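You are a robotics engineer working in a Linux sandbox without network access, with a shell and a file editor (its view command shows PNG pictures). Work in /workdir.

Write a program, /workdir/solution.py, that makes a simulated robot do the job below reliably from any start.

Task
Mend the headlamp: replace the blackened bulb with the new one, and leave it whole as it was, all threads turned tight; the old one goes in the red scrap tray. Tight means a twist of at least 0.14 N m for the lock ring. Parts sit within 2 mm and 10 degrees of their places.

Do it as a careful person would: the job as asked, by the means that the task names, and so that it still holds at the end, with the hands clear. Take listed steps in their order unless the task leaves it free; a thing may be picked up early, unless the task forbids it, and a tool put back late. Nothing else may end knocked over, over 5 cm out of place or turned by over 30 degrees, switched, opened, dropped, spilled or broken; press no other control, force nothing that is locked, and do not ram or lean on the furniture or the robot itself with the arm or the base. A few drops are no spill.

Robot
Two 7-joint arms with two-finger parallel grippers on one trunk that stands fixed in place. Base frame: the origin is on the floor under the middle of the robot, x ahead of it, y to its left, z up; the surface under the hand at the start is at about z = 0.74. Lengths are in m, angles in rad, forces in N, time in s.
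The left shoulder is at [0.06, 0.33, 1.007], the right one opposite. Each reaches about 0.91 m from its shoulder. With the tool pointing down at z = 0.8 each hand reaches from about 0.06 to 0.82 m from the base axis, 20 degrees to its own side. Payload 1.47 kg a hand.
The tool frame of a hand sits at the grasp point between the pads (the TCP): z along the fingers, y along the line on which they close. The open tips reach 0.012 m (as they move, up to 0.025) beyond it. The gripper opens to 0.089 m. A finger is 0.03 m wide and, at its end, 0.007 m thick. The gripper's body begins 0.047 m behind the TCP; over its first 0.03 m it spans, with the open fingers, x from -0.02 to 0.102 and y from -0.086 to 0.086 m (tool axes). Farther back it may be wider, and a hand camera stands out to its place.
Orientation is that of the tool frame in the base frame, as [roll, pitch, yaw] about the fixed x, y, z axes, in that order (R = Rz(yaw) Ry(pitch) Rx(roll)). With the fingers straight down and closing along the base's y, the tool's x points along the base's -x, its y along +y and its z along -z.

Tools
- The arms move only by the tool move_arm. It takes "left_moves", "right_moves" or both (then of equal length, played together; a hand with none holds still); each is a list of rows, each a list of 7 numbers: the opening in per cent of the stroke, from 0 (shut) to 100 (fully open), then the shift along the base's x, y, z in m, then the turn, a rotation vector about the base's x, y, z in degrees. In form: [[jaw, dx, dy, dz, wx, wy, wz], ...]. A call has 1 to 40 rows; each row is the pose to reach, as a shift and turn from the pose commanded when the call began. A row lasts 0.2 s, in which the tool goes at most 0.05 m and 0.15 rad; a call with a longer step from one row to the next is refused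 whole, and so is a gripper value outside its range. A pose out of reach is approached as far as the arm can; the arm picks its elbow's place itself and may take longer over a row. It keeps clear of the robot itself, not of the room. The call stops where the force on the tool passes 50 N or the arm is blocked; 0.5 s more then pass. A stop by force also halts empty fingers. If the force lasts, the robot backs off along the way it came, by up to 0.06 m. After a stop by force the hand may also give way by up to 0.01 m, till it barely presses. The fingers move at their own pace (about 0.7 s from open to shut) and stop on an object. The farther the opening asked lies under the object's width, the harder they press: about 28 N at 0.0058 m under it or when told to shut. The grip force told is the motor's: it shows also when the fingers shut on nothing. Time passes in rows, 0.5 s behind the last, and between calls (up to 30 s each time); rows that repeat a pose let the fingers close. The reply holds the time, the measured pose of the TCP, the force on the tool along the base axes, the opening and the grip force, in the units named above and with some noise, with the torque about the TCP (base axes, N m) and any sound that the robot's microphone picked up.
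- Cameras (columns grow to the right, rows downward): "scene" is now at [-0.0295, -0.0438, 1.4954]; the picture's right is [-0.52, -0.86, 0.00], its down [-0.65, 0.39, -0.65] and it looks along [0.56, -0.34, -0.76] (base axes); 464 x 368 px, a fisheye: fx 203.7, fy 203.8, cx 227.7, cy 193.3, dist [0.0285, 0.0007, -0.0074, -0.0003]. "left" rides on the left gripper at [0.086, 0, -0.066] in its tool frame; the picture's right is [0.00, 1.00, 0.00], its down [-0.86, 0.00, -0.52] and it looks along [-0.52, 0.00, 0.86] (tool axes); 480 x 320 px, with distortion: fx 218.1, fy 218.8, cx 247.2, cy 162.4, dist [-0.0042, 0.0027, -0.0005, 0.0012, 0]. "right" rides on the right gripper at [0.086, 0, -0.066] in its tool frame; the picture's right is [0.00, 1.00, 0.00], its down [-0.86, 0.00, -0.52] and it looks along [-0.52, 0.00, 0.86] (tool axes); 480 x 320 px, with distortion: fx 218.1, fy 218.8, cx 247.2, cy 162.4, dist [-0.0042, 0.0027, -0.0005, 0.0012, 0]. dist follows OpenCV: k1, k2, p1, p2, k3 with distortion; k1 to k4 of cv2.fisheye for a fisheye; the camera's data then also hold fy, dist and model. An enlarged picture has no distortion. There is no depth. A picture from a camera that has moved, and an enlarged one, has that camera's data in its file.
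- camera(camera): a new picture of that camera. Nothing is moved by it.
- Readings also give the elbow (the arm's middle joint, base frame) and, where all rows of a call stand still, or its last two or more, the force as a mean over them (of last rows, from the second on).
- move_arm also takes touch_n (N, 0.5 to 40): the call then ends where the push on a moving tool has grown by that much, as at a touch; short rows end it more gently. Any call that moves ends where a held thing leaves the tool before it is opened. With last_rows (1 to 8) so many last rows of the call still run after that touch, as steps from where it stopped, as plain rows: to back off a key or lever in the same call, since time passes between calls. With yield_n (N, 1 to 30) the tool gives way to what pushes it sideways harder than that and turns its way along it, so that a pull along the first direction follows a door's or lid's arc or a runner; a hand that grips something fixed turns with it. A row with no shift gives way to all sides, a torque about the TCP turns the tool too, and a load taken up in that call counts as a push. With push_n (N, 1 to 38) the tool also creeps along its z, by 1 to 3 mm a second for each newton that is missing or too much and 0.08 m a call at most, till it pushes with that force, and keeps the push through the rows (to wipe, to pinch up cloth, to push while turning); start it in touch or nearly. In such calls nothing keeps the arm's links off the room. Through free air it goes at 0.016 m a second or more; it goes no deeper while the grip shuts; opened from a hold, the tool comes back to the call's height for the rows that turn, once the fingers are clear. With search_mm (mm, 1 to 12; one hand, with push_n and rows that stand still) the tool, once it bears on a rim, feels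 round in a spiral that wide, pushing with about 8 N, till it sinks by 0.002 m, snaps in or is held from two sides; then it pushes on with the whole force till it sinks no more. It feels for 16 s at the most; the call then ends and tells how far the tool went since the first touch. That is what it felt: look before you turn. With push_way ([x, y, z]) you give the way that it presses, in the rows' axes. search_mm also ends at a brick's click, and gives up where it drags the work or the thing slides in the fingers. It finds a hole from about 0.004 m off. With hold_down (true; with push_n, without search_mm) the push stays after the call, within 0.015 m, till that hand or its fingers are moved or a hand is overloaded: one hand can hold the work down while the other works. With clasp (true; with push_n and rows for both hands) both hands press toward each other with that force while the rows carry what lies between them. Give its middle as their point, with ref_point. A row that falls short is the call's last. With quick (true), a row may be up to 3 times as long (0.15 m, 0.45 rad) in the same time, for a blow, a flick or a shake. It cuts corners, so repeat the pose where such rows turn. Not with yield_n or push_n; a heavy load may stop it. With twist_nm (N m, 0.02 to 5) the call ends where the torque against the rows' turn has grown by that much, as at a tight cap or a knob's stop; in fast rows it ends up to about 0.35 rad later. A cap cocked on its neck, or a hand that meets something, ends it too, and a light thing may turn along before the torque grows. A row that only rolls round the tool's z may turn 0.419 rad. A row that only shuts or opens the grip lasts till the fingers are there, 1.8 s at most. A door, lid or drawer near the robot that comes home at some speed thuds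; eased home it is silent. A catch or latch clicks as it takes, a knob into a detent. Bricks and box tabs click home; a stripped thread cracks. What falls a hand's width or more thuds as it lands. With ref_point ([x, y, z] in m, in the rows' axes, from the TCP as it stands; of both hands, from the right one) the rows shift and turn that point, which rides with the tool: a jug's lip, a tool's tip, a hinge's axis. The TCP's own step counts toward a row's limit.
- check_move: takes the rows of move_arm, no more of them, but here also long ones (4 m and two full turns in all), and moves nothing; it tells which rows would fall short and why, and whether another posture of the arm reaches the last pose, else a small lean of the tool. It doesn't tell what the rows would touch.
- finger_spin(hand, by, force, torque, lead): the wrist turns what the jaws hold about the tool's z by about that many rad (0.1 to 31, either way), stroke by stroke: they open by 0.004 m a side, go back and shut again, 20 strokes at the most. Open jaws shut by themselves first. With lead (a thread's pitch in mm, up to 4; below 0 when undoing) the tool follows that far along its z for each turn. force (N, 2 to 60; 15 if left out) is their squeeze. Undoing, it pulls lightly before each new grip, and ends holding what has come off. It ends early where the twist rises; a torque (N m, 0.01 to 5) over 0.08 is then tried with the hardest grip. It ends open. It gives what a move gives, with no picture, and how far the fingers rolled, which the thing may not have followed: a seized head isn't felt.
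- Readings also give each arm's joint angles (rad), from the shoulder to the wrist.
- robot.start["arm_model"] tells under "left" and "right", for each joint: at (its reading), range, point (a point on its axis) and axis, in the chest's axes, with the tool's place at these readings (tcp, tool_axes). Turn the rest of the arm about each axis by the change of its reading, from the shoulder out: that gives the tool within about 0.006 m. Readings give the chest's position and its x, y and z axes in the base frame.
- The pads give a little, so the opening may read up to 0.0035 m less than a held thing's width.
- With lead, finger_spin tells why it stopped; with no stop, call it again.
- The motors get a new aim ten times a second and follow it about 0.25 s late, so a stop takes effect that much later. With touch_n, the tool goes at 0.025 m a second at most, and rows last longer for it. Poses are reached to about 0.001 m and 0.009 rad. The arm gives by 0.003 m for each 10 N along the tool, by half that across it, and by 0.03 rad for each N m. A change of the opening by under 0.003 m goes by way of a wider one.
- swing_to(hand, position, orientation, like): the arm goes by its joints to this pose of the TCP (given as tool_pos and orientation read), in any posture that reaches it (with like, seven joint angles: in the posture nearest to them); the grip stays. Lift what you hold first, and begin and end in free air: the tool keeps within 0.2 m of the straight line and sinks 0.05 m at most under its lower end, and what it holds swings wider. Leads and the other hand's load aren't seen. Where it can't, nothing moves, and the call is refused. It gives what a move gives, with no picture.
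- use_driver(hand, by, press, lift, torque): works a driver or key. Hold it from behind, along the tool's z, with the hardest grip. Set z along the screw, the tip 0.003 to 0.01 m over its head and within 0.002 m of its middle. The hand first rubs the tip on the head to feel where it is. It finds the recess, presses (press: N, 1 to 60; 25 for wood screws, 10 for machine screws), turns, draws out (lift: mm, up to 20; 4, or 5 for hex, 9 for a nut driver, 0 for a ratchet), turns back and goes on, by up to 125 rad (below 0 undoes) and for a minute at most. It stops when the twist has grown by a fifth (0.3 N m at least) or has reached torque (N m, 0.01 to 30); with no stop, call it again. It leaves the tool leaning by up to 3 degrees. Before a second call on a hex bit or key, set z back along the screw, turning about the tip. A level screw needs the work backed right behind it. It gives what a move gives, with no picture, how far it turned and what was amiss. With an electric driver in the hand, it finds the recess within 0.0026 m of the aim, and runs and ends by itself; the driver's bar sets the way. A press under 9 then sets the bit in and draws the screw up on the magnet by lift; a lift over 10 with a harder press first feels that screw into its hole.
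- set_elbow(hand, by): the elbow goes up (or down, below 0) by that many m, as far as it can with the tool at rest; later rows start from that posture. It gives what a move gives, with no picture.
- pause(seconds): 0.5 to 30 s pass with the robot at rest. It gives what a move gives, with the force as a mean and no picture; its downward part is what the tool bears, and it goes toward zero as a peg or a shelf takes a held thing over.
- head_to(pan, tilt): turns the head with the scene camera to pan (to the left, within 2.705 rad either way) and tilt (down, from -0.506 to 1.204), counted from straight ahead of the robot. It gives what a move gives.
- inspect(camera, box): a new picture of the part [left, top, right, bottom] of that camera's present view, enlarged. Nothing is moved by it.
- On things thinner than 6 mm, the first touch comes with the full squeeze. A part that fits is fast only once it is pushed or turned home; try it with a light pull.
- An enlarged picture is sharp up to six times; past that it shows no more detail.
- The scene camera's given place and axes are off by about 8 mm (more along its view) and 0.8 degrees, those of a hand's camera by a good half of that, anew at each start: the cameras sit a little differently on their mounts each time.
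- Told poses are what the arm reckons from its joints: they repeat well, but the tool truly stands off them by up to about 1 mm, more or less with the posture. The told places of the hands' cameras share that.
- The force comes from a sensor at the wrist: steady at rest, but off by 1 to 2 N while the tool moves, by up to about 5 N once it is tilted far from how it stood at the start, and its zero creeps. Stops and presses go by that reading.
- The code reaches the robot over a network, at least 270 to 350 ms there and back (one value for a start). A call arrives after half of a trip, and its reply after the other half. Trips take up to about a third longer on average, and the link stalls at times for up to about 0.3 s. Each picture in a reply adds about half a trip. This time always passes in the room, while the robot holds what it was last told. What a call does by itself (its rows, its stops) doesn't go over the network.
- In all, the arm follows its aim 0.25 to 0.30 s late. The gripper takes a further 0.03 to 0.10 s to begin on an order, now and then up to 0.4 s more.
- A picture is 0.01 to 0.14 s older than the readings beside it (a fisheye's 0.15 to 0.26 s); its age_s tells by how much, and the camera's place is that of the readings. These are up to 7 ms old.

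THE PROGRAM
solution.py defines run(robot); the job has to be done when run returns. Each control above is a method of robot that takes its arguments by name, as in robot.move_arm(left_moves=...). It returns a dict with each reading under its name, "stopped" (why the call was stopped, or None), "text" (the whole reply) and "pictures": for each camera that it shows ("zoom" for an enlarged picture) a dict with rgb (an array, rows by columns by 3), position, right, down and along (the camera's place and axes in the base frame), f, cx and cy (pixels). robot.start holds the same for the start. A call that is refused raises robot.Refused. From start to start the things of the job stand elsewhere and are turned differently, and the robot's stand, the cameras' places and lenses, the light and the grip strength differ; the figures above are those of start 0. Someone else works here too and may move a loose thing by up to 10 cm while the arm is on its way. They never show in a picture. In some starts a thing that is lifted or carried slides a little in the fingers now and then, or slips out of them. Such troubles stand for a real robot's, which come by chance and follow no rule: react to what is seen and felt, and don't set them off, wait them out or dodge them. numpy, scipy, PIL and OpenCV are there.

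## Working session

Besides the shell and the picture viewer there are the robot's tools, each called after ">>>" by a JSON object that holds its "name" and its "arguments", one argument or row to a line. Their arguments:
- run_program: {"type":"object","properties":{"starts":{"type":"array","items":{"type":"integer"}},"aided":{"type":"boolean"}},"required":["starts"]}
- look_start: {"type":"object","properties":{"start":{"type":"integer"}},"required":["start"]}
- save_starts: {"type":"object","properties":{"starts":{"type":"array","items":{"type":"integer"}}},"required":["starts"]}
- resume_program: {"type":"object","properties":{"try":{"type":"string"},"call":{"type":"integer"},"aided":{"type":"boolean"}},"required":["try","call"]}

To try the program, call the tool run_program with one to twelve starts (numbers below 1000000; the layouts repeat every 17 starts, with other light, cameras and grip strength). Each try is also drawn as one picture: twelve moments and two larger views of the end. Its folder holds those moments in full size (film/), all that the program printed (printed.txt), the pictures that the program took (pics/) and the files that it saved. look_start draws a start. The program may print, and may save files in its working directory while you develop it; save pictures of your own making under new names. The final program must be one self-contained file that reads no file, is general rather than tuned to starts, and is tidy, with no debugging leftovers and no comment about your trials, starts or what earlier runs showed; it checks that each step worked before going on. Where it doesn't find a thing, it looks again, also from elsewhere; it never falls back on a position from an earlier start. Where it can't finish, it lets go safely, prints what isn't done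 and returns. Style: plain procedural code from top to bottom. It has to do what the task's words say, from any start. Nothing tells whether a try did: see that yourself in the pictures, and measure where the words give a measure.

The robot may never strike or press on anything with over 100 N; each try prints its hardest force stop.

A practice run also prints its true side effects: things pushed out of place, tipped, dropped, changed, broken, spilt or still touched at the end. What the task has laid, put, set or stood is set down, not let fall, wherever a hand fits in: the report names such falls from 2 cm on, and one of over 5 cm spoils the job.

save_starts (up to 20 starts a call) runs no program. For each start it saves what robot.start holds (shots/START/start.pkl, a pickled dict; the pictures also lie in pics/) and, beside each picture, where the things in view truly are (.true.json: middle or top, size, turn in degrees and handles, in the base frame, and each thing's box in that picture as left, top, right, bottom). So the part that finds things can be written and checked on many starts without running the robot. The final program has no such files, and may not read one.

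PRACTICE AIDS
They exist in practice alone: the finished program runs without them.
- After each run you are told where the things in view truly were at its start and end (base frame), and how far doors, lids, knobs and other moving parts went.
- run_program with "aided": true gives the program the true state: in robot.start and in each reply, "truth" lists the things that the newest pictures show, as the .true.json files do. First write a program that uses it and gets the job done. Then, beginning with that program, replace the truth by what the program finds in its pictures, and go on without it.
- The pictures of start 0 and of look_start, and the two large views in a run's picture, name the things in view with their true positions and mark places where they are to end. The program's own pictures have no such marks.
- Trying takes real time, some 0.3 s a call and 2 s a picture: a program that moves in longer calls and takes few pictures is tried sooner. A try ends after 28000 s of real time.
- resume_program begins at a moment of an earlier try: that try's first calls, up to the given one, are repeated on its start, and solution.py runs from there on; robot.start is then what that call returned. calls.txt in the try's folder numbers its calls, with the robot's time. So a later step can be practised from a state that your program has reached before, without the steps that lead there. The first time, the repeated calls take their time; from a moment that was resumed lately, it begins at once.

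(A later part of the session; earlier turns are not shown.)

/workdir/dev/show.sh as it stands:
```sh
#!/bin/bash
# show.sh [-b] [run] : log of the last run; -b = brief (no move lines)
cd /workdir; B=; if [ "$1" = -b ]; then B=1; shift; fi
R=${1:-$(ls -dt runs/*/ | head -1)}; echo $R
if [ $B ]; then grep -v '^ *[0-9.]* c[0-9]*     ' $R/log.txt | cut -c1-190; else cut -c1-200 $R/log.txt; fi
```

```bash
cd /workdir && dev/show.sh runs/018_start14 | head -230
```

```text
runs/018_start14
   3.9 c1     l 16  [ 399.7  500.4 1029.9] tilt 0.1@88 yaw 71.7 q3 -39 q7 -120 roll 45 st 407 w 88.7 F [-0.1  0.   0.1] Mz 0.020   
   5.2 c2     l 0 {'hand': 'left', 'by': 0.2} [ 399.6  499.6 1029.7] tilt 0.2@83 yaw 71.8 q3 -31 q7 -124 roll 45 st 406 w 88.7 F [ 0.  -0.1 -0.1] Mz 0.000   
   6.7 c3     l 0 {'hand': 'left', 'by': 0.2} [ 399.7  499.5 1029.7] tilt 0.1@88 yaw 71.8 q3 -17 q7 -129 roll 45 st 406 w 88.7 F [0. 0. 0.] Mz 0.000   
   8.2 c4     r 0 {'hand': 'right', 'by': 0.2} [ 419.3 -195.4 1067.5] tilt 0.0@90 yaw 0.0 q3 -32 q7 -148 roll 21 st 435 w 88.7 F [ 0.1 -0.1  0.3] Mz 0.000   
  11.7 c5     r 13  [ 399.7 -501.  1029.6] tilt 0.1@-110 yaw -71.4 q3 -46 q7 -116 roll 45 st 407 w 88.7 F [-0.1  0.1  0. ] Mz 0.000   
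  13.2 c6     r 0 {'hand': 'right', 'by': 0.2} [ 399.8 -500.5 1029.6] tilt 0.1@-110 yaw -71.3 q3 -30 q7 -125 roll 45 st 407 w 88.7 F [0.1 0.2 0. ] Mz 0.000   
  14.6 c7     r 0 {'hand': 'right', 'by': 0.2} [ 400.  -500.5 1029.9] tilt 0.1@-110 yaw -71.3 q3 -12 q7 -132 roll 45 st 407 w 88.7 F [ 0.1  0.  -0.2] Mz 0.000   
  14.6 c10 > find boot
  14.6 c16 > examine boot True
  23.2 c17     r 11  [ 400.4 -250.2  970. ] tilt 0.4@75 yaw -32.1 q3 5 q7 -136 roll 45 st 346 w 88.7 F [ 0.2 -0.1  0.1] Mz 0.000   
  23.2 c19 > finger_offset
  23.2 c19   cal [-1.  -0.2  0. ] 0.48
  28.5 c20     r 14  [654.6 -22.2 972.9] tilt 3.3@-149 yaw -24.2 q3 12 q7 -125 roll 52 st 616 w 88.7 F [0.2 0.  0.4] Mz 0.000   
  33.6 c23     r 16  [661.5 -33.5 972.8] tilt 2.7@-154 yaw -119.6 q3 -3 q7 -35 roll 146 st 619 w 88.7 F [ 0.  -0.1  0. ] Mz -0.010   
  38.7 c26     r 16  [677.3 -65.7 963.4] tilt 3.1@-159 yaw 144.6 q3 -17 q7 53 roll 239 st 615 w 88.7 F [0.1 0.  0.2] Mz 0.000   
  38.7 c28 LOCATE boot 1 3 [659.9 -50.  832.4] tilt 0.2@42 yaw 0.0 sup 0.68  0.1s
  38.7 c28 > find new bulb
  45.4 c29     r 23  [ 400.  -499.9 1029.5] tilt 0.2@170 yaw -71.2 q3 -37 q7 -122 roll 45 st 405 w 88.7 F [ 0.3 -0.1  0. ] Mz 0.000   
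  46.8 c30     r 0 {'hand': 'right', 'by': 0.2} [ 400.  -500.  1030.4] tilt 0.2@170 yaw -71.2 q3 -29 q7 -125 roll 45 st 406 w 88.7 F [ 0.1 -0.1  0.4] Mz 0.000   
  48.3 c31     r 0 {'hand': 'right', 'by': 0.2} [ 400.1 -500.  1030.3] tilt 0.2@-161 yaw -71.2 q3 -9 q7 -133 roll 45 st 406 w 88.7 F [0.3 0.2 0.2] Mz 0.000   
  48.3 c37 > examine new bulb True
  54.6 c38     l 11  [400.  249.8 970.2] tilt 0.3@-98 yaw 31.4 q3 1 q7 -135 roll 45 st 345 w 88.7 F [ 0.   0.2 -0.1] Mz -0.010   
  54.6 c40 > finger_offset
  54.6 c40   cal [-2.2  3.5  9.7] 0.45
  58.8 c41     l 8  [520.  180.  884.8] tilt 0.3@172 yaw 33.5 q3 4 q7 -128 roll 52 st 425 w 88.7 F [0.1 0.2 0.1] Mz -0.010   
  63.9 c44     l 16  [522.9 153.3 876.7] tilt 0.4@-180 yaw 125.9 q3 -1 q7 -33 roll 147 st 434 w 88.7 F [0.1 0.2 0.2] Mz -0.010   
  69.1 c47     l 16  [524.4 175.4 904.4] tilt 0.3@130 yaw -140.2 q3 -8 q7 57 roll 238 st 437 w 88.7 F [-0.1  0.   0. ] Mz -0.010   
  69.1 c49 LOCATE body 1 3 [506.8 166.6 786.3] tilt 0.4@-140 yaw -0.0 sup 0.50  0.2s
  69.1 c49 LOCATE bulb 60 3 [506.8 166.8 785.8] tilt 0.1@-73 yaw 34.8 sup 0.61  4.8s
  69.1 c49 > work_on boot
  69.1 c49 > plan boot
  69.1 c49   plan right tool [659.9 -50.  893.1] tilt 0.0@60 yaw -120.0 slant 0 goal [460. -40. 740.] tilt 0.0@0 yaw -0.0 0.8s
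  69.1 c49 > grasp right boot
  81.8 c50     l 24  [ 400.2  500.  1029.8] tilt 0.2@94 yaw 71.8 q3 -41 q7 -119 roll 45 st 407 w 88.7 F [-0.1  0.   0. ] Mz -0.010   
  83.1 c51     l 0 {'hand': 'left', 'by': 0.2} [ 400.1  499.8 1029.7] tilt 0.1@110 yaw 71.8 q3 -36 q7 -122 roll 45 st 407 w 88.7 F [ 0.  -0.1  0.1] Mz -0.010   
  84.5 c52     l 0 {'hand': 'left', 'by': 0.2} [ 400.2  499.9 1029.5] tilt 0.2@94 yaw 71.8 q3 -25 q7 -127 roll 45 st 407 w 88.7 F [ 0.2 -0.1 -0.1] Mz -0.010   
  89.4 c53     r 20  [659.9 -49.4 932.9] tilt 0.1@150 yaw -119.9 q3 16 q7 -30 roll 145 st 611 w 88.7 F [ 0.  -0.3  0.1] Mz -0.010   
  91.1 c54     r 2  [659.9 -49.5 932.5] tilt 0.1@150 yaw -120.4 q3 16 q7 -29 roll 145 st 611 w 45.9 F [-0.2  0.   0.1] Mz -0.010   
  91.1 c55 LOCATE boot 1 1 [659.9 -50.2 832.4] tilt 0.3@65 yaw -0.0 sup 0.69 moved [ 0.  -0.2 -0. ] [-0.3  0.1 -0. ] 0.1s
  93.1 c56     r 3  [659.8 -49.6 933.4] tilt 0.4@6 yaw -119.9 q3 16 q7 -30 roll 145 st 613 w 45.9 F [-0.1  0.1  0.2] Mz -0.010   
  96.0 c57     r 8 {'touch_n': 8} [660.9 -50.7 892.9] tilt 0.6@92 yaw -119.9 q3 15 q7 -29 roll 145 st 603 w 45.9 F [ 0.3 -0.1  0.2] Mz -0.010   
  97.5 c58     r 3  [659.9 -49.7 892.9] tilt 0.1@150 yaw -119.9 q3 16 q7 -30 roll 145 st 601 w 45.9 F [-0.1 -0.1  0.2] Mz 0.000   
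  99.0 c59     r 2  [660.1 -49.8 893. ] tilt 0.2@38 yaw -119.9 q3 16 q7 -30 roll 145 st 602 w 29.5 F [0.1 0.  0.1] Mz -0.010   
  99.0 c59 > lift right 30
 101.7 c60     r 9 {'touch_n': 30} [659.8 -49.5 904.8] tilt 0.1@22 yaw -119.9 q3 16 q7 -30 roll 145 st 604 w 29.5 F [ 0.1  0.2 -0.1] Mz -0.010  heard: pop 
 103.8 c61     r 6  [659.3 -49.9 951.6] tilt 0.1@22 yaw -119.9 q3 16 q7 -30 roll 145 st 617 w 29.5 F [ 0.   0.  -0.1] Mz 0.000   
 105.3 c62     r 3  [656.4 -51.9 951.4] tilt 0.1@22 yaw -119.9 q3 16 q7 -30 roll 145 st 613 w 29.5 F [ 0.  -0.1 -0.2] Mz -0.010   
 108.2 c63     r 10  [447.1 -49.  878.3] tilt 0.1@22 yaw -119.9 q3 21 q7 -21 roll 156 st 420 w 29.5 F [ 0.1 -0.2  0.1] Mz 0.000   
 109.7 c64     r 3  [460.4 -40.1 858.5] tilt 0.2@-98 yaw -119.9 q3 21 q7 -20 roll 156 st 429 w 29.5 F [ 0.1 -0.2  0.1] Mz -0.010   
 109.7 c64 > measure_in_hand right
 109.7 c65 LOCATE boot 1 1 [460.4 -40.1 797.7] tilt 0.2@-118 yaw -0.0 sup 0.74 moved [-0.1 -0.1 -0.2] [ 0.  0. -0.] 0.1s
 109.7 c65   in hand [  0.3   0.1 -60.8] tilt 0.1@-130 yaw 119.9
 109.7 c65 > lower right
 111.7 c66     r 3  [459.4 -39.7 855.4] tilt 0.2@-98 yaw -119.9 q3 21 q7 -20 roll 156 st 428 w 29.5 F [ 0.2 -0.3 -0.1] Mz 0.000   
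 114.7 c67     r 10 {'touch_n': 5} [460.3 -39.8 812.7] tilt 0.2@-98 yaw -119.9 q3 20 q7 -18 roll 156 st 421 w 29.5 F [-0.2  0.   0.3] Mz -0.010   
 116.2 c68     r 3  [460.4 -39.6 812.7] tilt 0.5@30 yaw -119.9 q3 20 q7 -18 roll 156 st 424 w 29.5 F [-0.1 -0.2 -0.1] Mz 0.000   
 120.2 c69     r 18 {'touch_n': 3} [459.7 -39.4 799.9] tilt 0.2@-59 yaw -119.9 q3 19 q7 -17 roll 156 st 420 w 29.5 F [0.  0.1 0.7] Mz -0.010 stopped in row 16 (right hand): the force on the tool chang
 120.2 c69   over -0.9
 120.2 c69 > release right
 121.7 c70     r 2  [459.7 -39.4 799.9] tilt 0.2@-59 yaw -119.9 q3 19 q7 -17 roll 156 st 420 w 46.5 F [-0.1 -0.2  0.1] Mz 0.000   
 123.8 c71     r 6  [460.1 -40.4 840.4] tilt 0.2@-59 yaw -119.9 q3 21 q7 -19 roll 156 st 425 w 46.5 F [0.  0.1 0. ] Mz 0.000   
 123.8 c71 > find boot
 123.8 c71 > examine boot False
 127.8 c72     r 15  [479.9 -48.6 877.9] tilt 0.1@117 yaw 156.0 q3 10 q7 60 roll 238 st 445 w 46.5 F [-0.1 -0.4 -0.1] Mz 0.000   
 132.4 c74     r 16  [466.6 -18.5 878.6] tilt 0.3@-151 yaw -109.0 q3 22 q7 -28 roll 146 st 451 w 46.5 F [-0.2 -0.3 -0.2] Mz -0.010   
 137.0 c76     r 16  [439.1 -34.2 877.9] tilt 0.4@161 yaw -14.1 q3 33 q7 -122 roll 52 st 421 w 46.5 F [-0.1  0.1  0. ] Mz 0.010   
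 138.2 c77     r 0 {'hand': 'right', 'by': 0.2} [439.1 -34.1 877.8] tilt 0.4@161 yaw -14.1 q3 33 q7 -122 roll 52 st 421 w 46.5 F [ 0.1 -0.1  0.1] Mz 0.000   
 139.4 c78     r 0 {'hand': 'right', 'by': 0.2} [439.1 -34.1 877.8] tilt 0.4@161 yaw -14.1 q3 33 q7 -122 roll 52 st 421 w 46.5 F [-0.1  0.1  0.1] Mz 0.000   
 139.4 c79 LOCATE boot 1 3 [459.8 -39.5 739.3] tilt 0.1@53 yaw 0.0 sup 0.68  0.2s
 139.4 c79 > work_on ring
 139.4 c79 > plan ring
 139.4 c79   plan right tool [659.9 -50.  864.9] tilt 0.0@60 yaw -120.0 slant 0 goal [ 510.  -190.   755.2] tilt 0.0@0 yaw -20.0 0.3s
 139.4 c79 > grasp right ring
 142.0 c80     r 3  [425.5 -44.1 897.7] tilt 0.4@161 yaw -14.1 q3 34 q7 -125 roll 52 st 411 w 46.5 F [0.1 0.  0. ] Mz 0.000   
 143.2 c81     r 0 {'hand': 'right', 'by': 0.2} [425.5 -43.9 897.6] tilt 0.4@161 yaw -14.1 q3 34 q7 -125 roll 52 st 411 w 46.5 F [ 0.4 -0.1  0.1] Mz -0.010   
 147.7 c82     r 18  [656.3 -51.6 904.9] tilt 0.1@-81 yaw -119.6 q3 12 q7 -31 roll 145 st 600 w 46.5 F [-0.4 -0.3  0.3] Mz 0.000   
 149.2 c83     r 3  [660.2 -50.1 905.1] tilt 0.1@-82 yaw -120.1 q3 12 q7 -31 roll 145 st 604 w 46.5 F [-0.1  0.1  0.4] Mz -0.010   
 150.6 c84     r 2  [660.2 -50.  905.3] tilt 0.1@-82 yaw -120.1 q3 12 q7 -31 roll 145 st 604 w 71.3 F [-0.4 -0.3  0.1] Mz -0.010   
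 150.6 c85 LOCATE ring 1 1 [659.8 -49.9 856.3] tilt 0.1@-114 yaw -0.0 sup 0.60 moved [-0.1  0.1  0. ] [ 0.1 -0.  -0. ] 0.1s
 152.7 c86     r 3  [660.3 -50.3 904.4] tilt 0.1@-82 yaw -120.1 q3 12 q7 -31 roll 145 st 604 w 71.3 F [ 0.  -0.1  0.2] Mz 0.000   
 155.6 c87     r 7 {'touch_n': 8} [659.2 -49.1 865.2] tilt 0.1@-82 yaw -120.1 q3 11 q7 -30 roll 145 st 595 w 71.6 F [ 0.   0.  -0.1] Mz -0.010   
 157.1 c88     r 3  [660.3 -50.6 865.1] tilt 0.1@-82 yaw -120.1 q3 11 q7 -31 roll 145 st 595 w 71.3 F [-0.3 -0.2  0.1] Mz -0.010   
 159.2 c89     r 2  [660.1 -50.1 865.5] tilt 0.3@102 yaw -120.0 q3 11 q7 -30 roll 145 st 596 w 54.9 F [-0.3  0.   0.1] Mz -0.010   
 159.2 c89 > wind_back right 1
 160.7 c90     r 2  [660.1 -50.1 865.4] tilt 0.3@102 yaw -119.9 q3 11 q7 -30 roll 145 st 596 w 66.7 F [ 0.1 -0.3 -0.1] Mz -0.010   
 166.4 c91     r 24  [659.  -49.5 864.3] tilt 0.4@-93 yaw 51.5 q3 -22 q7 145 roll 334 st 594 w 66.7 F [-0.4 -0.2  0.3] Mz -0.010   
 168.4 c92     r 2  [660.  -50.2 864.9] tilt 0.1@-140 yaw 51.5 q3 -22 q7 145 roll 333 st 595 w 54.2 F [ 2.9 -0.9  0.3] Mz 0.010   
 176.9 c93     r 38  [659.7 -49.9 866.7] tilt 0.3@-76 yaw -5.5 q3 32 q7 -137 roll 31 st 595 w 54.2 F [-0.7  0.8  0.5] Mz 0.020   
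 176.9 c93 > lift right 5
 178.4 c94     r 9 {'touch_n': 5} [659.7 -49.9 866.7] tilt 0.3@-76 yaw -5.6 q3 32 q7 -137 roll 31 st 595 w 54.2 F [-0.5 -0.1  0.3] Mz -0.020 stopped in row 3 (right hand): the force on the tool change
 179.9 c95     r 3  [659.7 -49.9 866.7] tilt 0.3@-76 yaw -5.6 q3 32 q7 -137 roll 31 st 595 w 54.2 F [0.6 0.1 0.2] Mz -0.010   
 179.9 c95 > wind_back right 1
 181.4 c96     r 2  [659.7 -49.9 866.7] tilt 0.3@-76 yaw -5.6 q3 32 q7 -137 roll 31 st 595 w 67.6 F [ 0.  -0.4  0.3] Mz -0.010   
 189.6 c97     r 37  [659.2 -49.1 866.7] tilt 0.2@-60 yaw 59.4 q3 -20 q7 138 roll 326 st 596 w 67.6 F [-0.3 -0.3  0.1] Mz -0.010   
 191.6 c98     r 2  [660.3 -49.8 867.4] tilt 0.1@-137 yaw 59.4 q3 -20 q7 138 roll 326 st 596 w 54.9 F [ 2.5 -0.5  1.6] Mz -0.020   
 199.9 c99     r 37  [659.8 -49.7 868.8] tilt 0.2@-110 yaw -4.8 q3 32 q7 -138 roll 30 st 595 w 54.9 F [-0.1 -0.3 -0.1] Mz 0.000   
 199.9 c99 > lift right 5
 202.6 c100     r 9 {'touch_n': 5} [660.  -49.7 880.8] tilt 0.2@-124 yaw -4.9 q3 32 q7 -138 roll 30 st 598 w 54.9 F [ 0.  -0.2  0.1] Mz -0.010   
 204.7 c101     r 6  [659.2 -49.6 926.3] tilt 0.2@-124 yaw -4.9 q3 33 q7 -139 roll 30 st 608 w 54.9 F [ 0.1 -0.1  0. ] Mz -0.010   
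 206.1 c102     r 0 {'hand': 'right', 'by': 0.2} [659.3 -49.4 926.5] tilt 0.2@-124 yaw -4.9 q3 23 q7 -142 roll 30 st 608 w 54.9 F [ 0.1 -0.2  0.3] Mz 0.000   
 211.4 c103     r 22  [ 510.2 -190.7  822.6] tilt 0.4@76 yaw -139.5 q3 4 q7 -22 roll 157 st 401 w 54.9 F [-0.2  0.   0.1] Mz -0.010   
 211.4 c103 > measure_in_hand right
 211.4 c104 LOCATE ring 1 1 [ 510.5 -190.4  813.7] tilt 0.3@108 yaw -19.5 sup 0.66 moved [ 0.5 -0.1  0.3] [-0.3 -0.1 -0. ] 0.1s
 211.4 c104   in hand [-0.5 -0.  -8.9] tilt 0.2@-17 yaw 120.0
 211.4 c104 > lower right
 213.5 c105     r 3  [ 509.6 -190.7  818.3] tilt 0.1@-102 yaw -140.3 q3 4 q7 -22 roll 158 st 399 w 54.9 F [-0.2 -0.1  0.3] Mz 0.000   
 216.4 c106     r 10 {'touch_n': 5} [ 509.7 -189.3  775.7] tilt 0.4@88 yaw -140.3 q3 3 q7 -20 roll 158 st 396 w 54.9 F [-0.2  0.   0.3] Mz 0.000   
 217.9 c107     r 3  [ 510.  -190.5  775.8] tilt 0.6@-20 yaw -139.8 q3 4 q7 -22 roll 157 st 397 w 54.9 F [-0.1 -0.1  0.2] Mz 0.000   
 221.7 c108     r 18 {'touch_n': 3} [ 510.1 -190.4  763.9] tilt 0.2@-21 yaw -139.8 q3 3 q7 -22 roll 157 st 396 w 54.9 F [-0.3  0.   0. ] Mz -0.010 stopped in row 15 (right hand): the force on the tool
 221.7 c108   over -0.2
 221.7 c108 > release right
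 223.3 c109     r 2  [ 510.1 -190.3  763.9] tilt 0.2@-50 yaw -139.8 q3 3 q7 -22 roll 157 st 396 w 70.7 F [-0.3  0.1  0.3] Mz 0.000   
 225.3 c110     r 6  [ 509.6 -190.6  803.8] tilt 0.2@-50 yaw -139.8 q3 4 q7 -22 roll 157 st 397 w 70.7 F [-0.1  0.1  0.1] Mz 0.000   
 225.3 c110 > find ring
 225.3 c110 > examine ring False
 229.1 c111     r 14  [ 526.7 -205.7  863.5] tilt 0.5@-10 yaw 137.2 q3 -6 q7 56 roll 238 st 422 w 70.7 F [-0.2 -0.3  0.4] Mz 0.000   
 233.8 c113     r 16  [ 524.4 -172.1  863.3] tilt 0.2@-139 yaw -127.6 q3 5 q7 -33 roll 146 st 426 w 70.7 F [-0.1 -0.2  0.3] Mz 0.000   
 238.4 c115     r 16  [ 491.6 -178.6  862.5] tilt 0.0@-123 yaw -32.8 q3 13 q7 -126 roll 52 st 395 w 70.7 F [-0.1 -0.3  0.5] Mz 0.000   
 238.4 c116 LOCATE ring 1 3 [ 510.3 -190.2  754.9] tilt 0.1@-84 yaw 0.0 sup 0.82  0.2s
 238.4 c116 > find old bulb
 238.4 c116 > examine old bulb False
 242.1 c117     r 10  [640.2 -40.1 986.9] tilt 0.1@-64 yaw -25.4 q3 15 q7 -124 roll 52 st 616 w 70.7 F [ 0.  -0.3  0.2] Mz 0.000   
 246.8 c119     r 16  [665.1 -33.6 987.6] tilt 2.8@-153 yaw -119.8 q3 1 q7 -34 roll 146 st 627 w 70.7 F [-0.2 -0.3  0.5] Mz -0.010   
 251.5 c121     r 16  [673.3 -65.5 987.1] tilt 3.0@-159 yaw 145.3 q3 -17 q7 53 roll 238 st 620 w 70.7 F [-0.2 -0.3  0.3] Mz 0.010   
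 251.5 c122 LOCATE body 1 3 [660.1 -50.  854. ] tilt 0.5@-9 yaw 0.0 sup 0.58  0.2s
 251.5 c122 LOCATE bulb 60 3 [659.8 -50.  852.8] tilt 0.2@30 yaw -179.7 sup 0.63  6.1s
 251.5 c122 > work_on old bulb
 251.5 c122 > plan old bulb
 251.5 c122   plan right tool [655.3 -42.1 879.5] tilt 45.0@120 yaw -59.6 slant 45 goal [ 673.2 -306.   764.7] tilt 78.0@-100 yaw 140.0 5.7s
 251.5 c122 > grasp right old bulb
 271.4 c123     r 31  [640.5 -17.9 908.3] tilt 45.1@120 yaw -59.8 q3 -6 q7 -68 roll 88 st 608 w 70.7 F [0.  0.1 0.5] Mz -0.010   
 273.1 c124     r 2  [640.5 -17.9 908.5] tilt 45.1@120 yaw -59.8 q3 -6 q7 -68 roll 88 st 608 w 34.1 F [-0.3 -0.1  0.4] Mz 0.030   
 273.1 c125 LOCATE bulb 1 1 [660.1 -50.9 852.8] tilt 0.1@46 yaw -179.8 sup 0.58 moved [ 0.3 -0.9  0. ] [ 0.  -0.1 -0.1] 0.2s
 275.4 c126     r 3  [641.7 -18.  907.6] tilt 45.1@120 yaw -59.8 q3 -6 q7 -68 roll 88 st 609 w 34.1 F [-0.1  0.   0.5] Mz 0.020   
 278.2 c127     r 8 {'touch_n': 8} [655.4 -41.7 881.7] tilt 45.0@120 yaw -59.8 q3 -7 q7 -67 roll 86 st 598 w 34.1 F [-1.1  1.8  3.4] Mz -0.020   
 279.8 c128     r 3  [655.1 -42.1 881.6] tilt 44.9@120 yaw -59.8 q3 -7 q7 -67 roll 86 st 597 w 34.1 F [-1.2  2.7  5.8] Mz -0.040   
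 281.2 c129     r 2  [656.1 -43.3 882.1] tilt 44.9@120 yaw -59.9 q3 -7 q7 -67 roll 86 st 597 w 18.0 F [-2.3  0.5  8.6] Mz 0.030   
 281.2 c129 > lift right
 283.9 c130     r 9 {'touch_n': 15} [655.5 -45.1 888.8] tilt 44.9@120 yaw -59.8 q3 -7 q7 -67 roll 85 st 596 w 18.0 F [-0.5 -0.2  0.4] Mz 0.060   
 286.0 c131     r 6  [656.3 -42.9 940.8] tilt 44.9@120 yaw -59.8 q3 -7 q7 -71 roll 86 st 606 w 18.0 F [-0.4  0.1  0.3] Mz 0.030   
 288.1 c132     r 4  [625.3 -57.8 956.9] tilt 44.9@120 yaw -59.8 q3 -6 q7 -68 roll 86 st 577 w 18.0 F [ 0.  -0.2  0.5] Mz 0.010   
 292.8 c133     r 19  [ 573.9 -331.6  957.4] tilt 32.9@-100 yaw -100.0 q3 -14 q7 -112 roll 100 st 460 w 18.0 F [ 0.1 -0.6  0. ] Mz 0.010   
 295.3 c134     r 8  [ 668.3 -332.9  837. ] tilt 33.4@-101 yaw -100.4 q3 -13 q7 -118 roll 100 st 524 w 18.0 F [-0.1 -0.6 -0.1] Mz -0.010   
 295.3 c134 > measure_in_hand right
 295.3 c135 LOCATE bulb 1 1 [ 673.2 -306.5  823.3] tilt 78.2@-101 yaw 138.5 sup 0.68 moved [ 0.3 -0.2  0.6] [ 0.1  1.1 -0.6] 0.2s
 295.3 c135   in hand [-14.8  -0.1 -26.2] tilt 44.8@-0 yaw -121.3
 295.3 c135 > lower right
 297.5 c136     r 3  [ 668.2 -332.5  832.4] tilt 32.9@-101 yaw -99.7 q3 -13 q7 -119 roll 99 st 522 w 18.0 F [-0.1 -0.9 -0.1] Mz 0.000   
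 300.4 c137     r 9 {'touch_n': 5} [ 669.  -331.9  790.7] tilt 33.5@-101 yaw -99.0 q3 -11 q7 -123 roll 99 st 522 w 18.0 F [ 0.  -0.6 -0.1] Mz 0.010   
 301.9 c138     r 3  [ 668.6 -332.3  790.5] tilt 32.9@-102 yaw -99.6 q3 -12 q7 -123 roll 99 st 520 w 18.0 F [-0.1 -0.5  0.2] Mz 0.000   
 305.8 c139     r 18 {'touch_n': 3} [ 668.5 -332.3  778.4] tilt 33.0@-102 yaw -99.6 q3 -11 q7 -123 roll 99 st 520 w 18.0 F [ 0.  -0.8  0.9] Mz 0.000 stopped in row 15 (right hand): the force on the to
 305.8 c139   over -0.2
 305.8 c139 > release right
 307.2 c140     r 2  [ 668.2 -332.7  778.4] tilt 33.2@-102 yaw -99.3 q3 -11 q7 -124 roll 99 st 521 w 33.5 F [-0.3 -0.6  0.1] Mz -0.020   
 309.5 c141     r 7  [ 663.7 -353.8  812.1] tilt 33.2@-102 yaw -99.3 q3 -12 q7 -123 roll 97 st 522 w 33.5 F [-0.1 -0.4  0.3] Mz -0.010   
 309.5 c141 > find old bulb
 309.5 c141 > examine old bulb False
 313.2 c142     r 14  [ 655.9 -309.4  882. ] tilt 0.1@-140 yaw -49.7 q3 -16 q7 -134 roll 52 st 534 w 33.5 F [ 0.  -0.5  0.3] Mz -0.010   
 317.9 c144     r 16  [ 688.4 -313.8  881.7] tilt 0.1@-106 yaw -144.5 q3 -33 q7 -47 roll 146 st 566 w 33.5 F [ 0.1 -0.4  0.5] Mz 0.000   
 319.2 c145     r 0 {'hand': 'right', 'by': 0.2} [ 688.4 -313.9  881.9] tilt 0.2@-117 yaw -144.5 q3 -25 q7 -43 roll 146 st 565 w 33.5 F [-0.2 -0.6  0.5] Mz 0.000   
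 323.8 c147     r 16  [ 679.9 -345.4  882. ] tilt 0.1@-21 yaw 120.1 q3 -40 q7 43 roll 238 st 558 w 33.5 F [ 0.1 -0.1  0.5] Mz 0.000   
 325.4 c148     r 0 {'hand': 'right', 'by': 0.2} [ 680.  -345.4  882.3] tilt 0.0@-150 yaw 120.2 q3 -18 q7 52 roll 238 st 558 w 33.5 F [ 0.1 -0.6  0.2] Mz 0.000   
 325.4 c149 LOCATE body 1 3 [ 674.2 -323.5  735.3] tilt 2.9@84 yaw 0.0 sup 0.01  0.2s
 325.4 c149 LOCATE bulb 60 3 [ 674.8 -322.8  731.4] tilt 2.0@77 yaw 91.7 sup 0.04  6.6s
 325.4 c149 LOCATE body 255 3 [ 671.2 -302.1  764.5] tilt 70.8@-102 yaw -2.1 sup 0.55  12.2s
 325.4 c149 LOCATE bulb 60 3 [ 671.2 -302.1  764.5] tilt 70.8@-102 yaw 145.7 sup 0.63  7.5s
 325.4 c149 > work_on new bulb
 325.4 c149 > plan new bulb
 325.4 c149   plan right tool [506.8 166.8 812.8] tilt 0.1@-73 yaw -155.2 slant 0 goal [659.8 -50.  852.8] tilt 0.0@0 yaw -179.7 8.6s
 325.4 c149 > grasp right new bulb
 360.9 c150     r 21  [506.2 167.3 852.8] tilt 0.2@144 yaw -155.1 q3 7 q7 26 roll 203 st 599 w 33.5 F [-0.1 -0.8  0.6] Mz 0.010   
 362.2 c151     r 2  [506.5 167.4 852.4] tilt 0.2@144 yaw -155.2 q3 7 q7 26 roll 203 st 599 w 33.5 F [-0.3 -0.4  0.2] Mz 0.000   
 362.2 c152 LOCATE bulb 1 1 [506.8 166.6 785.8] tilt 0.1@27 yaw 34.8 sup 0.69 moved [-0.  -0.2 -0. ] [-0.1  0.1 -0. ] 0.2s
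 364.5 c153     r 3  [507.4 166.1 852.9] tilt 0.4@28 yaw -155.2 q3 7 q7 26 roll 203 st 601 w 33.5 F [-0.3 -0.3  0.4] Mz 0.000   
 367.4 c154     r 8 {'touch_n': 8} [507.  166.3 813. ] tilt 0.5@-28 yaw -155.2 q3 7 q7 26 roll 203 st 595 w 33.5 F [ 0.  -0.6  0.4] Mz 0.000   
 368.9 c155     r 3  [506.7 167.4 813.2] tilt 0.2@115 yaw -155.2 q3 6 q7 26 roll 203 st 595 w 33.5 F [ 0.2 -0.5  0.2] Mz 0.000   
 370.6 c156     r 2  [506.6 167.5 813.1] tilt 0.2@115 yaw -155.2 q3 6 q7 26 roll 203 st 595 w 17.7 F [ 0.  -0.1  0.4] Mz 0.000   
 370.6 c156 > lift right
 373.2 c157     r 9 {'touch_n': 15} [506.5 167.1 824.7] tilt 0.2@115 yaw -155.2 q3 7 q7 26 roll 203 st 596 w 17.7 F [ 0.  -0.4  0.1] Mz 0.000   
 375.3 c158     r 6  [506.6 167.  871.1] tilt 0.2@115 yaw -155.2 q3 7 q7 26 roll 203 st 603 w 17.7 F [-0.1 -0.7  0.2] Mz 0.000   
 377.8 c159     r 6  [463.9 120.  950.8] tilt 0.2@115 yaw -155.2 q3 8 q7 26 roll 203 st 562 w 17.7 F [ 0.  -0.6 -0.1] Mz 0.010   
 383.3 c160     r 23  [638.1 -61.4 951.5] tilt 0.3@-5 yaw -9.8 q3 26 q7 -137 roll 35 st 594 w 17.7 F [-0.2 -0.3  0.1] Mz 0.000   
 384.9 c161     r 3  [659.1 -50.6 937.9] tilt 0.1@-67 yaw -9.4 q3 25 q7 -138 roll 34 st 611 w 17.7 F [-0.3 -0.8  0.3] Mz 0.010   
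 384.9 c161 > measure_in_hand right
 384.9 c162 LOCATE bulb 1 1 [659.4 -50.5 910.8] tilt 0.9@-129 yaw -179.3 sup 0.63 moved [-0.  -0.7  0.2] [ 0.8 -0.5  0.2] 0.2s
 384.9 c162   in hand [  0.3   0.1 -27.1] tilt 0.8@-126 yaw -169.9
 384.9 c163 LOCATE socket 1 1 [660.8 -50.2 853.2] tilt 0.0@167 yaw -179.9 sup 0.60 moved [ 0.9 -0.2 -0.1] [-0.  -0.  -0.2] 0.1s
 384.9 c163 > lower right 5
 387.6 c164     r 3  [661.2 -49.9 933.5] tilt 0.7@37 yaw -10.4 q3 24 q7 -137 roll 35 st 615 w 17.7 F [ 0.  -0.8  0.2] Mz 0.010   
 390.6 c165     r 9 {'touch_n': 7} [660.7 -50.  892.6] tilt 0.8@28 yaw -9.8 q3 24 q7 -136 roll 35 st 605 w 17.7 F [-0.2 -0.4  0. ] Mz 0.000   
 392.1 c166     r 3  [660.6 -49.9 891.8] tilt 0.8@28 yaw -9.8 q3 24 q7 -136 roll 35 st 605 w 17.7 F [ 0.  -0.4  0.1] Mz 0.010   
 395.4 c167     r 19 {'touch_n': 5} [661.3 -49.1 884. ] tilt 1.0@56 yaw -10.3 q3 24 q7 -136 roll 35 st 604 w 17.7 F [-0.2 -0.7  0.9] Mz 0.010 stopped in row 13 (right hand): the force on the tool chan
 395.4 c167   over 4.2
 395.4 c167 > release right
 396.9 c168     r 2  [661.3 -50.1 883.6] tilt 1.0@56 yaw -10.3 q3 24 q7 -136 roll 35 st 604 w 33.5 F [-0.2 -0.6  0.3] Mz 0.010   
 399.2 c169     r 7  [661.  -49.2 923.9] tilt 1.0@56 yaw -10.3 q3 24 q7 -136 roll 35 st 614 w 33.5 F [-0.1 -0.6  0.3] Mz 0.000   
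 399.2 c169 > find new bulb
 399.2 c169 > examine new bulb False
 401.2 c170     r 5  [641.5 -39.6 991.2] tilt 0.1@139 yaw -24.8 q3 23 q7 -122 roll 51 st 619 w 33.5 F [ 0.1 -0.7  0.4] Mz 0.000   
 406.0 c172     r 17  [667.5 -32.7 992. ] tilt 2.9@-154 yaw -120.0 q3 8 q7 -32 roll 146 st 630 w 33.5 F [-0.1 -0.4  0.3] Mz 0.020   
 410.7 c174     r 16  [674.2 -65.3 990.8] tilt 2.9@-161 yaw 145.0 q3 -7 q7 56 roll 238 st 623 w 33.5 F [-0.1 -0.7  0.2] Mz 0.010   
 410.7 c175 LOCATE body 1 3 [661.5 -49.5 857.8] tilt 0.4@-33 yaw 0.0 sup 0.55  0.2s
 410.7 c175 LOCATE bulb 60 3 [661.3 -49.5 857.1] tilt 0.1@18 yaw 179.6 sup 0.57  6.1s
 410.7 c175 > plan new bulb
 410.7 c175   plan right tool [661.4 -49.5 884.1] tilt 0.1@18 yaw -120.4 slant 0 goal [659.8 -50.  852.8] tilt 0.0@0 yaw -179.7 7.1s
 410.7 c175 > grasp right new bulb
 428.9 c176     r 16  [661.1 -49.8 924.4] tilt 0.1@-31 yaw -120.7 q3 9 q7 -31 roll 146 st 610 w 33.5 F [-0.2 -0.6  0.6] Mz 0.000   
 430.1 c177     r 2  [661.1 -49.7 924.4] tilt 0.1@-31 yaw -120.7 q3 9 q7 -31 roll 146 st 610 w 33.5 F [-0.1 -0.6  0.5] Mz 0.010   
 430.1 c178 LOCATE bulb 1 1 [661.2 -49.5 857.1] tilt 0.2@57 yaw 179.7 sup 0.67 moved [-0.1  0.  -0. ] [-0.1  0.   0.1] 0.2s
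 432.3 c179     r 3  [661.  -48.6 924.6] tilt 0.6@82 yaw -120.2 q3 9 q7 -32 roll 145 st 612 w 33.5 F [-0.3 -0.3  0.3] Mz 0.000   
 435.2 c180     r 8 {'touch_n': 8} [661.2 -49.6 883.3] tilt 0.1@21 yaw -120.2 q3 9 q7 -32 roll 145 st 601 w 33.5 F [-0.2 -0.6  0.4] Mz 0.000   
 436.7 c181     r 3  [661.2 -49.6 884.9] tilt 0.1@21 yaw -120.2 q3 9 q7 -32 roll 145 st 601 w 33.5 F [-0.3 -0.5  0. ] Mz 0.010   
 438.3 c182     r 2  [661.2 -49.6 884.6] tilt 0.1@21 yaw -120.2 q3 9 q7 -32 roll 145 st 601 w 18.0 F [-0.2 -0.8  0.5] Mz 0.000   
 438.3 c182 > lift right
 441.0 c183     r 9 {'touch_n': 15} [661.5 -49.7 896.5] tilt 0.1@21 yaw -120.2 q3 9 q7 -32 roll 145 st 604 w 18.0 F [ 0.  -0.6  0.1] Mz 0.000   
 443.2 c184     r 6  [661.5 -49.4 942.5] tilt 0.1@21 yaw -120.2 q3 9 q7 -32 roll 145 st 616 w 18.0 F [ 0.  -0.5 -0.1] Mz 0.000   
 444.7 c185     r 3  [659.9 -50.5 938.4] tilt 0.1@22 yaw -119.7 q3 9 q7 -32 roll 145 st 613 w 18.0 F [-0.2 -0.5  0.1] Mz 0.000   
 444.7 c185 > measure_in_hand right
 444.7 c186 LOCATE bulb 1 1 [659.8 -50.9 910.2] tilt 0.4@122 yaw -179.5 sup 0.61 moved [-0.1 -0.5 -0.7] [-0.1 -0.3  0.2] 0.2s
 444.7 c186   in hand [  0.3   0.1 -28.2] tilt 0.4@-97 yaw -59.8
 444.7 c187 LOCATE socket 1 1 [659.8 -50.5 853.2] tilt 0.0@-164 yaw -179.7 sup 0.71 moved [-0.  -0.6 -0.1] [ 0.  -0.  -0.1] 0.1s
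 444.7 c187 > lower right 5
 447.5 c188     r 3  [659.9 -50.5 934.9] tilt 0.5@-67 yaw -119.7 q3 9 q7 -33 roll 145 st 611 w 18.0 F [-0.3 -0.6  0.3] Mz 0.000   
 450.5 c189     r 10 {'touch_n': 7} [659.8 -50.  893.2] tilt 0.5@-49 yaw -120.2 q3 9 q7 -32 roll 145 st 602 w 18.0 F [ 0.  -0.7  0.5] Mz 0.000   
 451.9 c190     r 3  [659.8 -49.9 893.2] tilt 0.3@10 yaw -119.7 q3 9 q7 -32 roll 145 st 602 w 18.0 F [-0.3 -0.6  0.1] Mz 0.010   
 455.5 c191     r 19 {'touch_n': 5} [660.5 -50.  884.4] tilt 0.5@-55 yaw -120.2 q3 9 q7 -32 roll 145 st 600 w 18.0 F [-0.3 -0.5  1.1] Mz 0.010 stopped in row 14 (right hand): the force on the tool cha
 455.5 c191   over 3.5
 455.5 c191 > release right
 457.0 c192     r 2  [660.5 -50.  884.4] tilt 0.5@-55 yaw -120.2 q3 9 q7 -32 roll 145 st 600 w 33.5 F [-0.2 -0.5  0.7] Mz 0.000   
```

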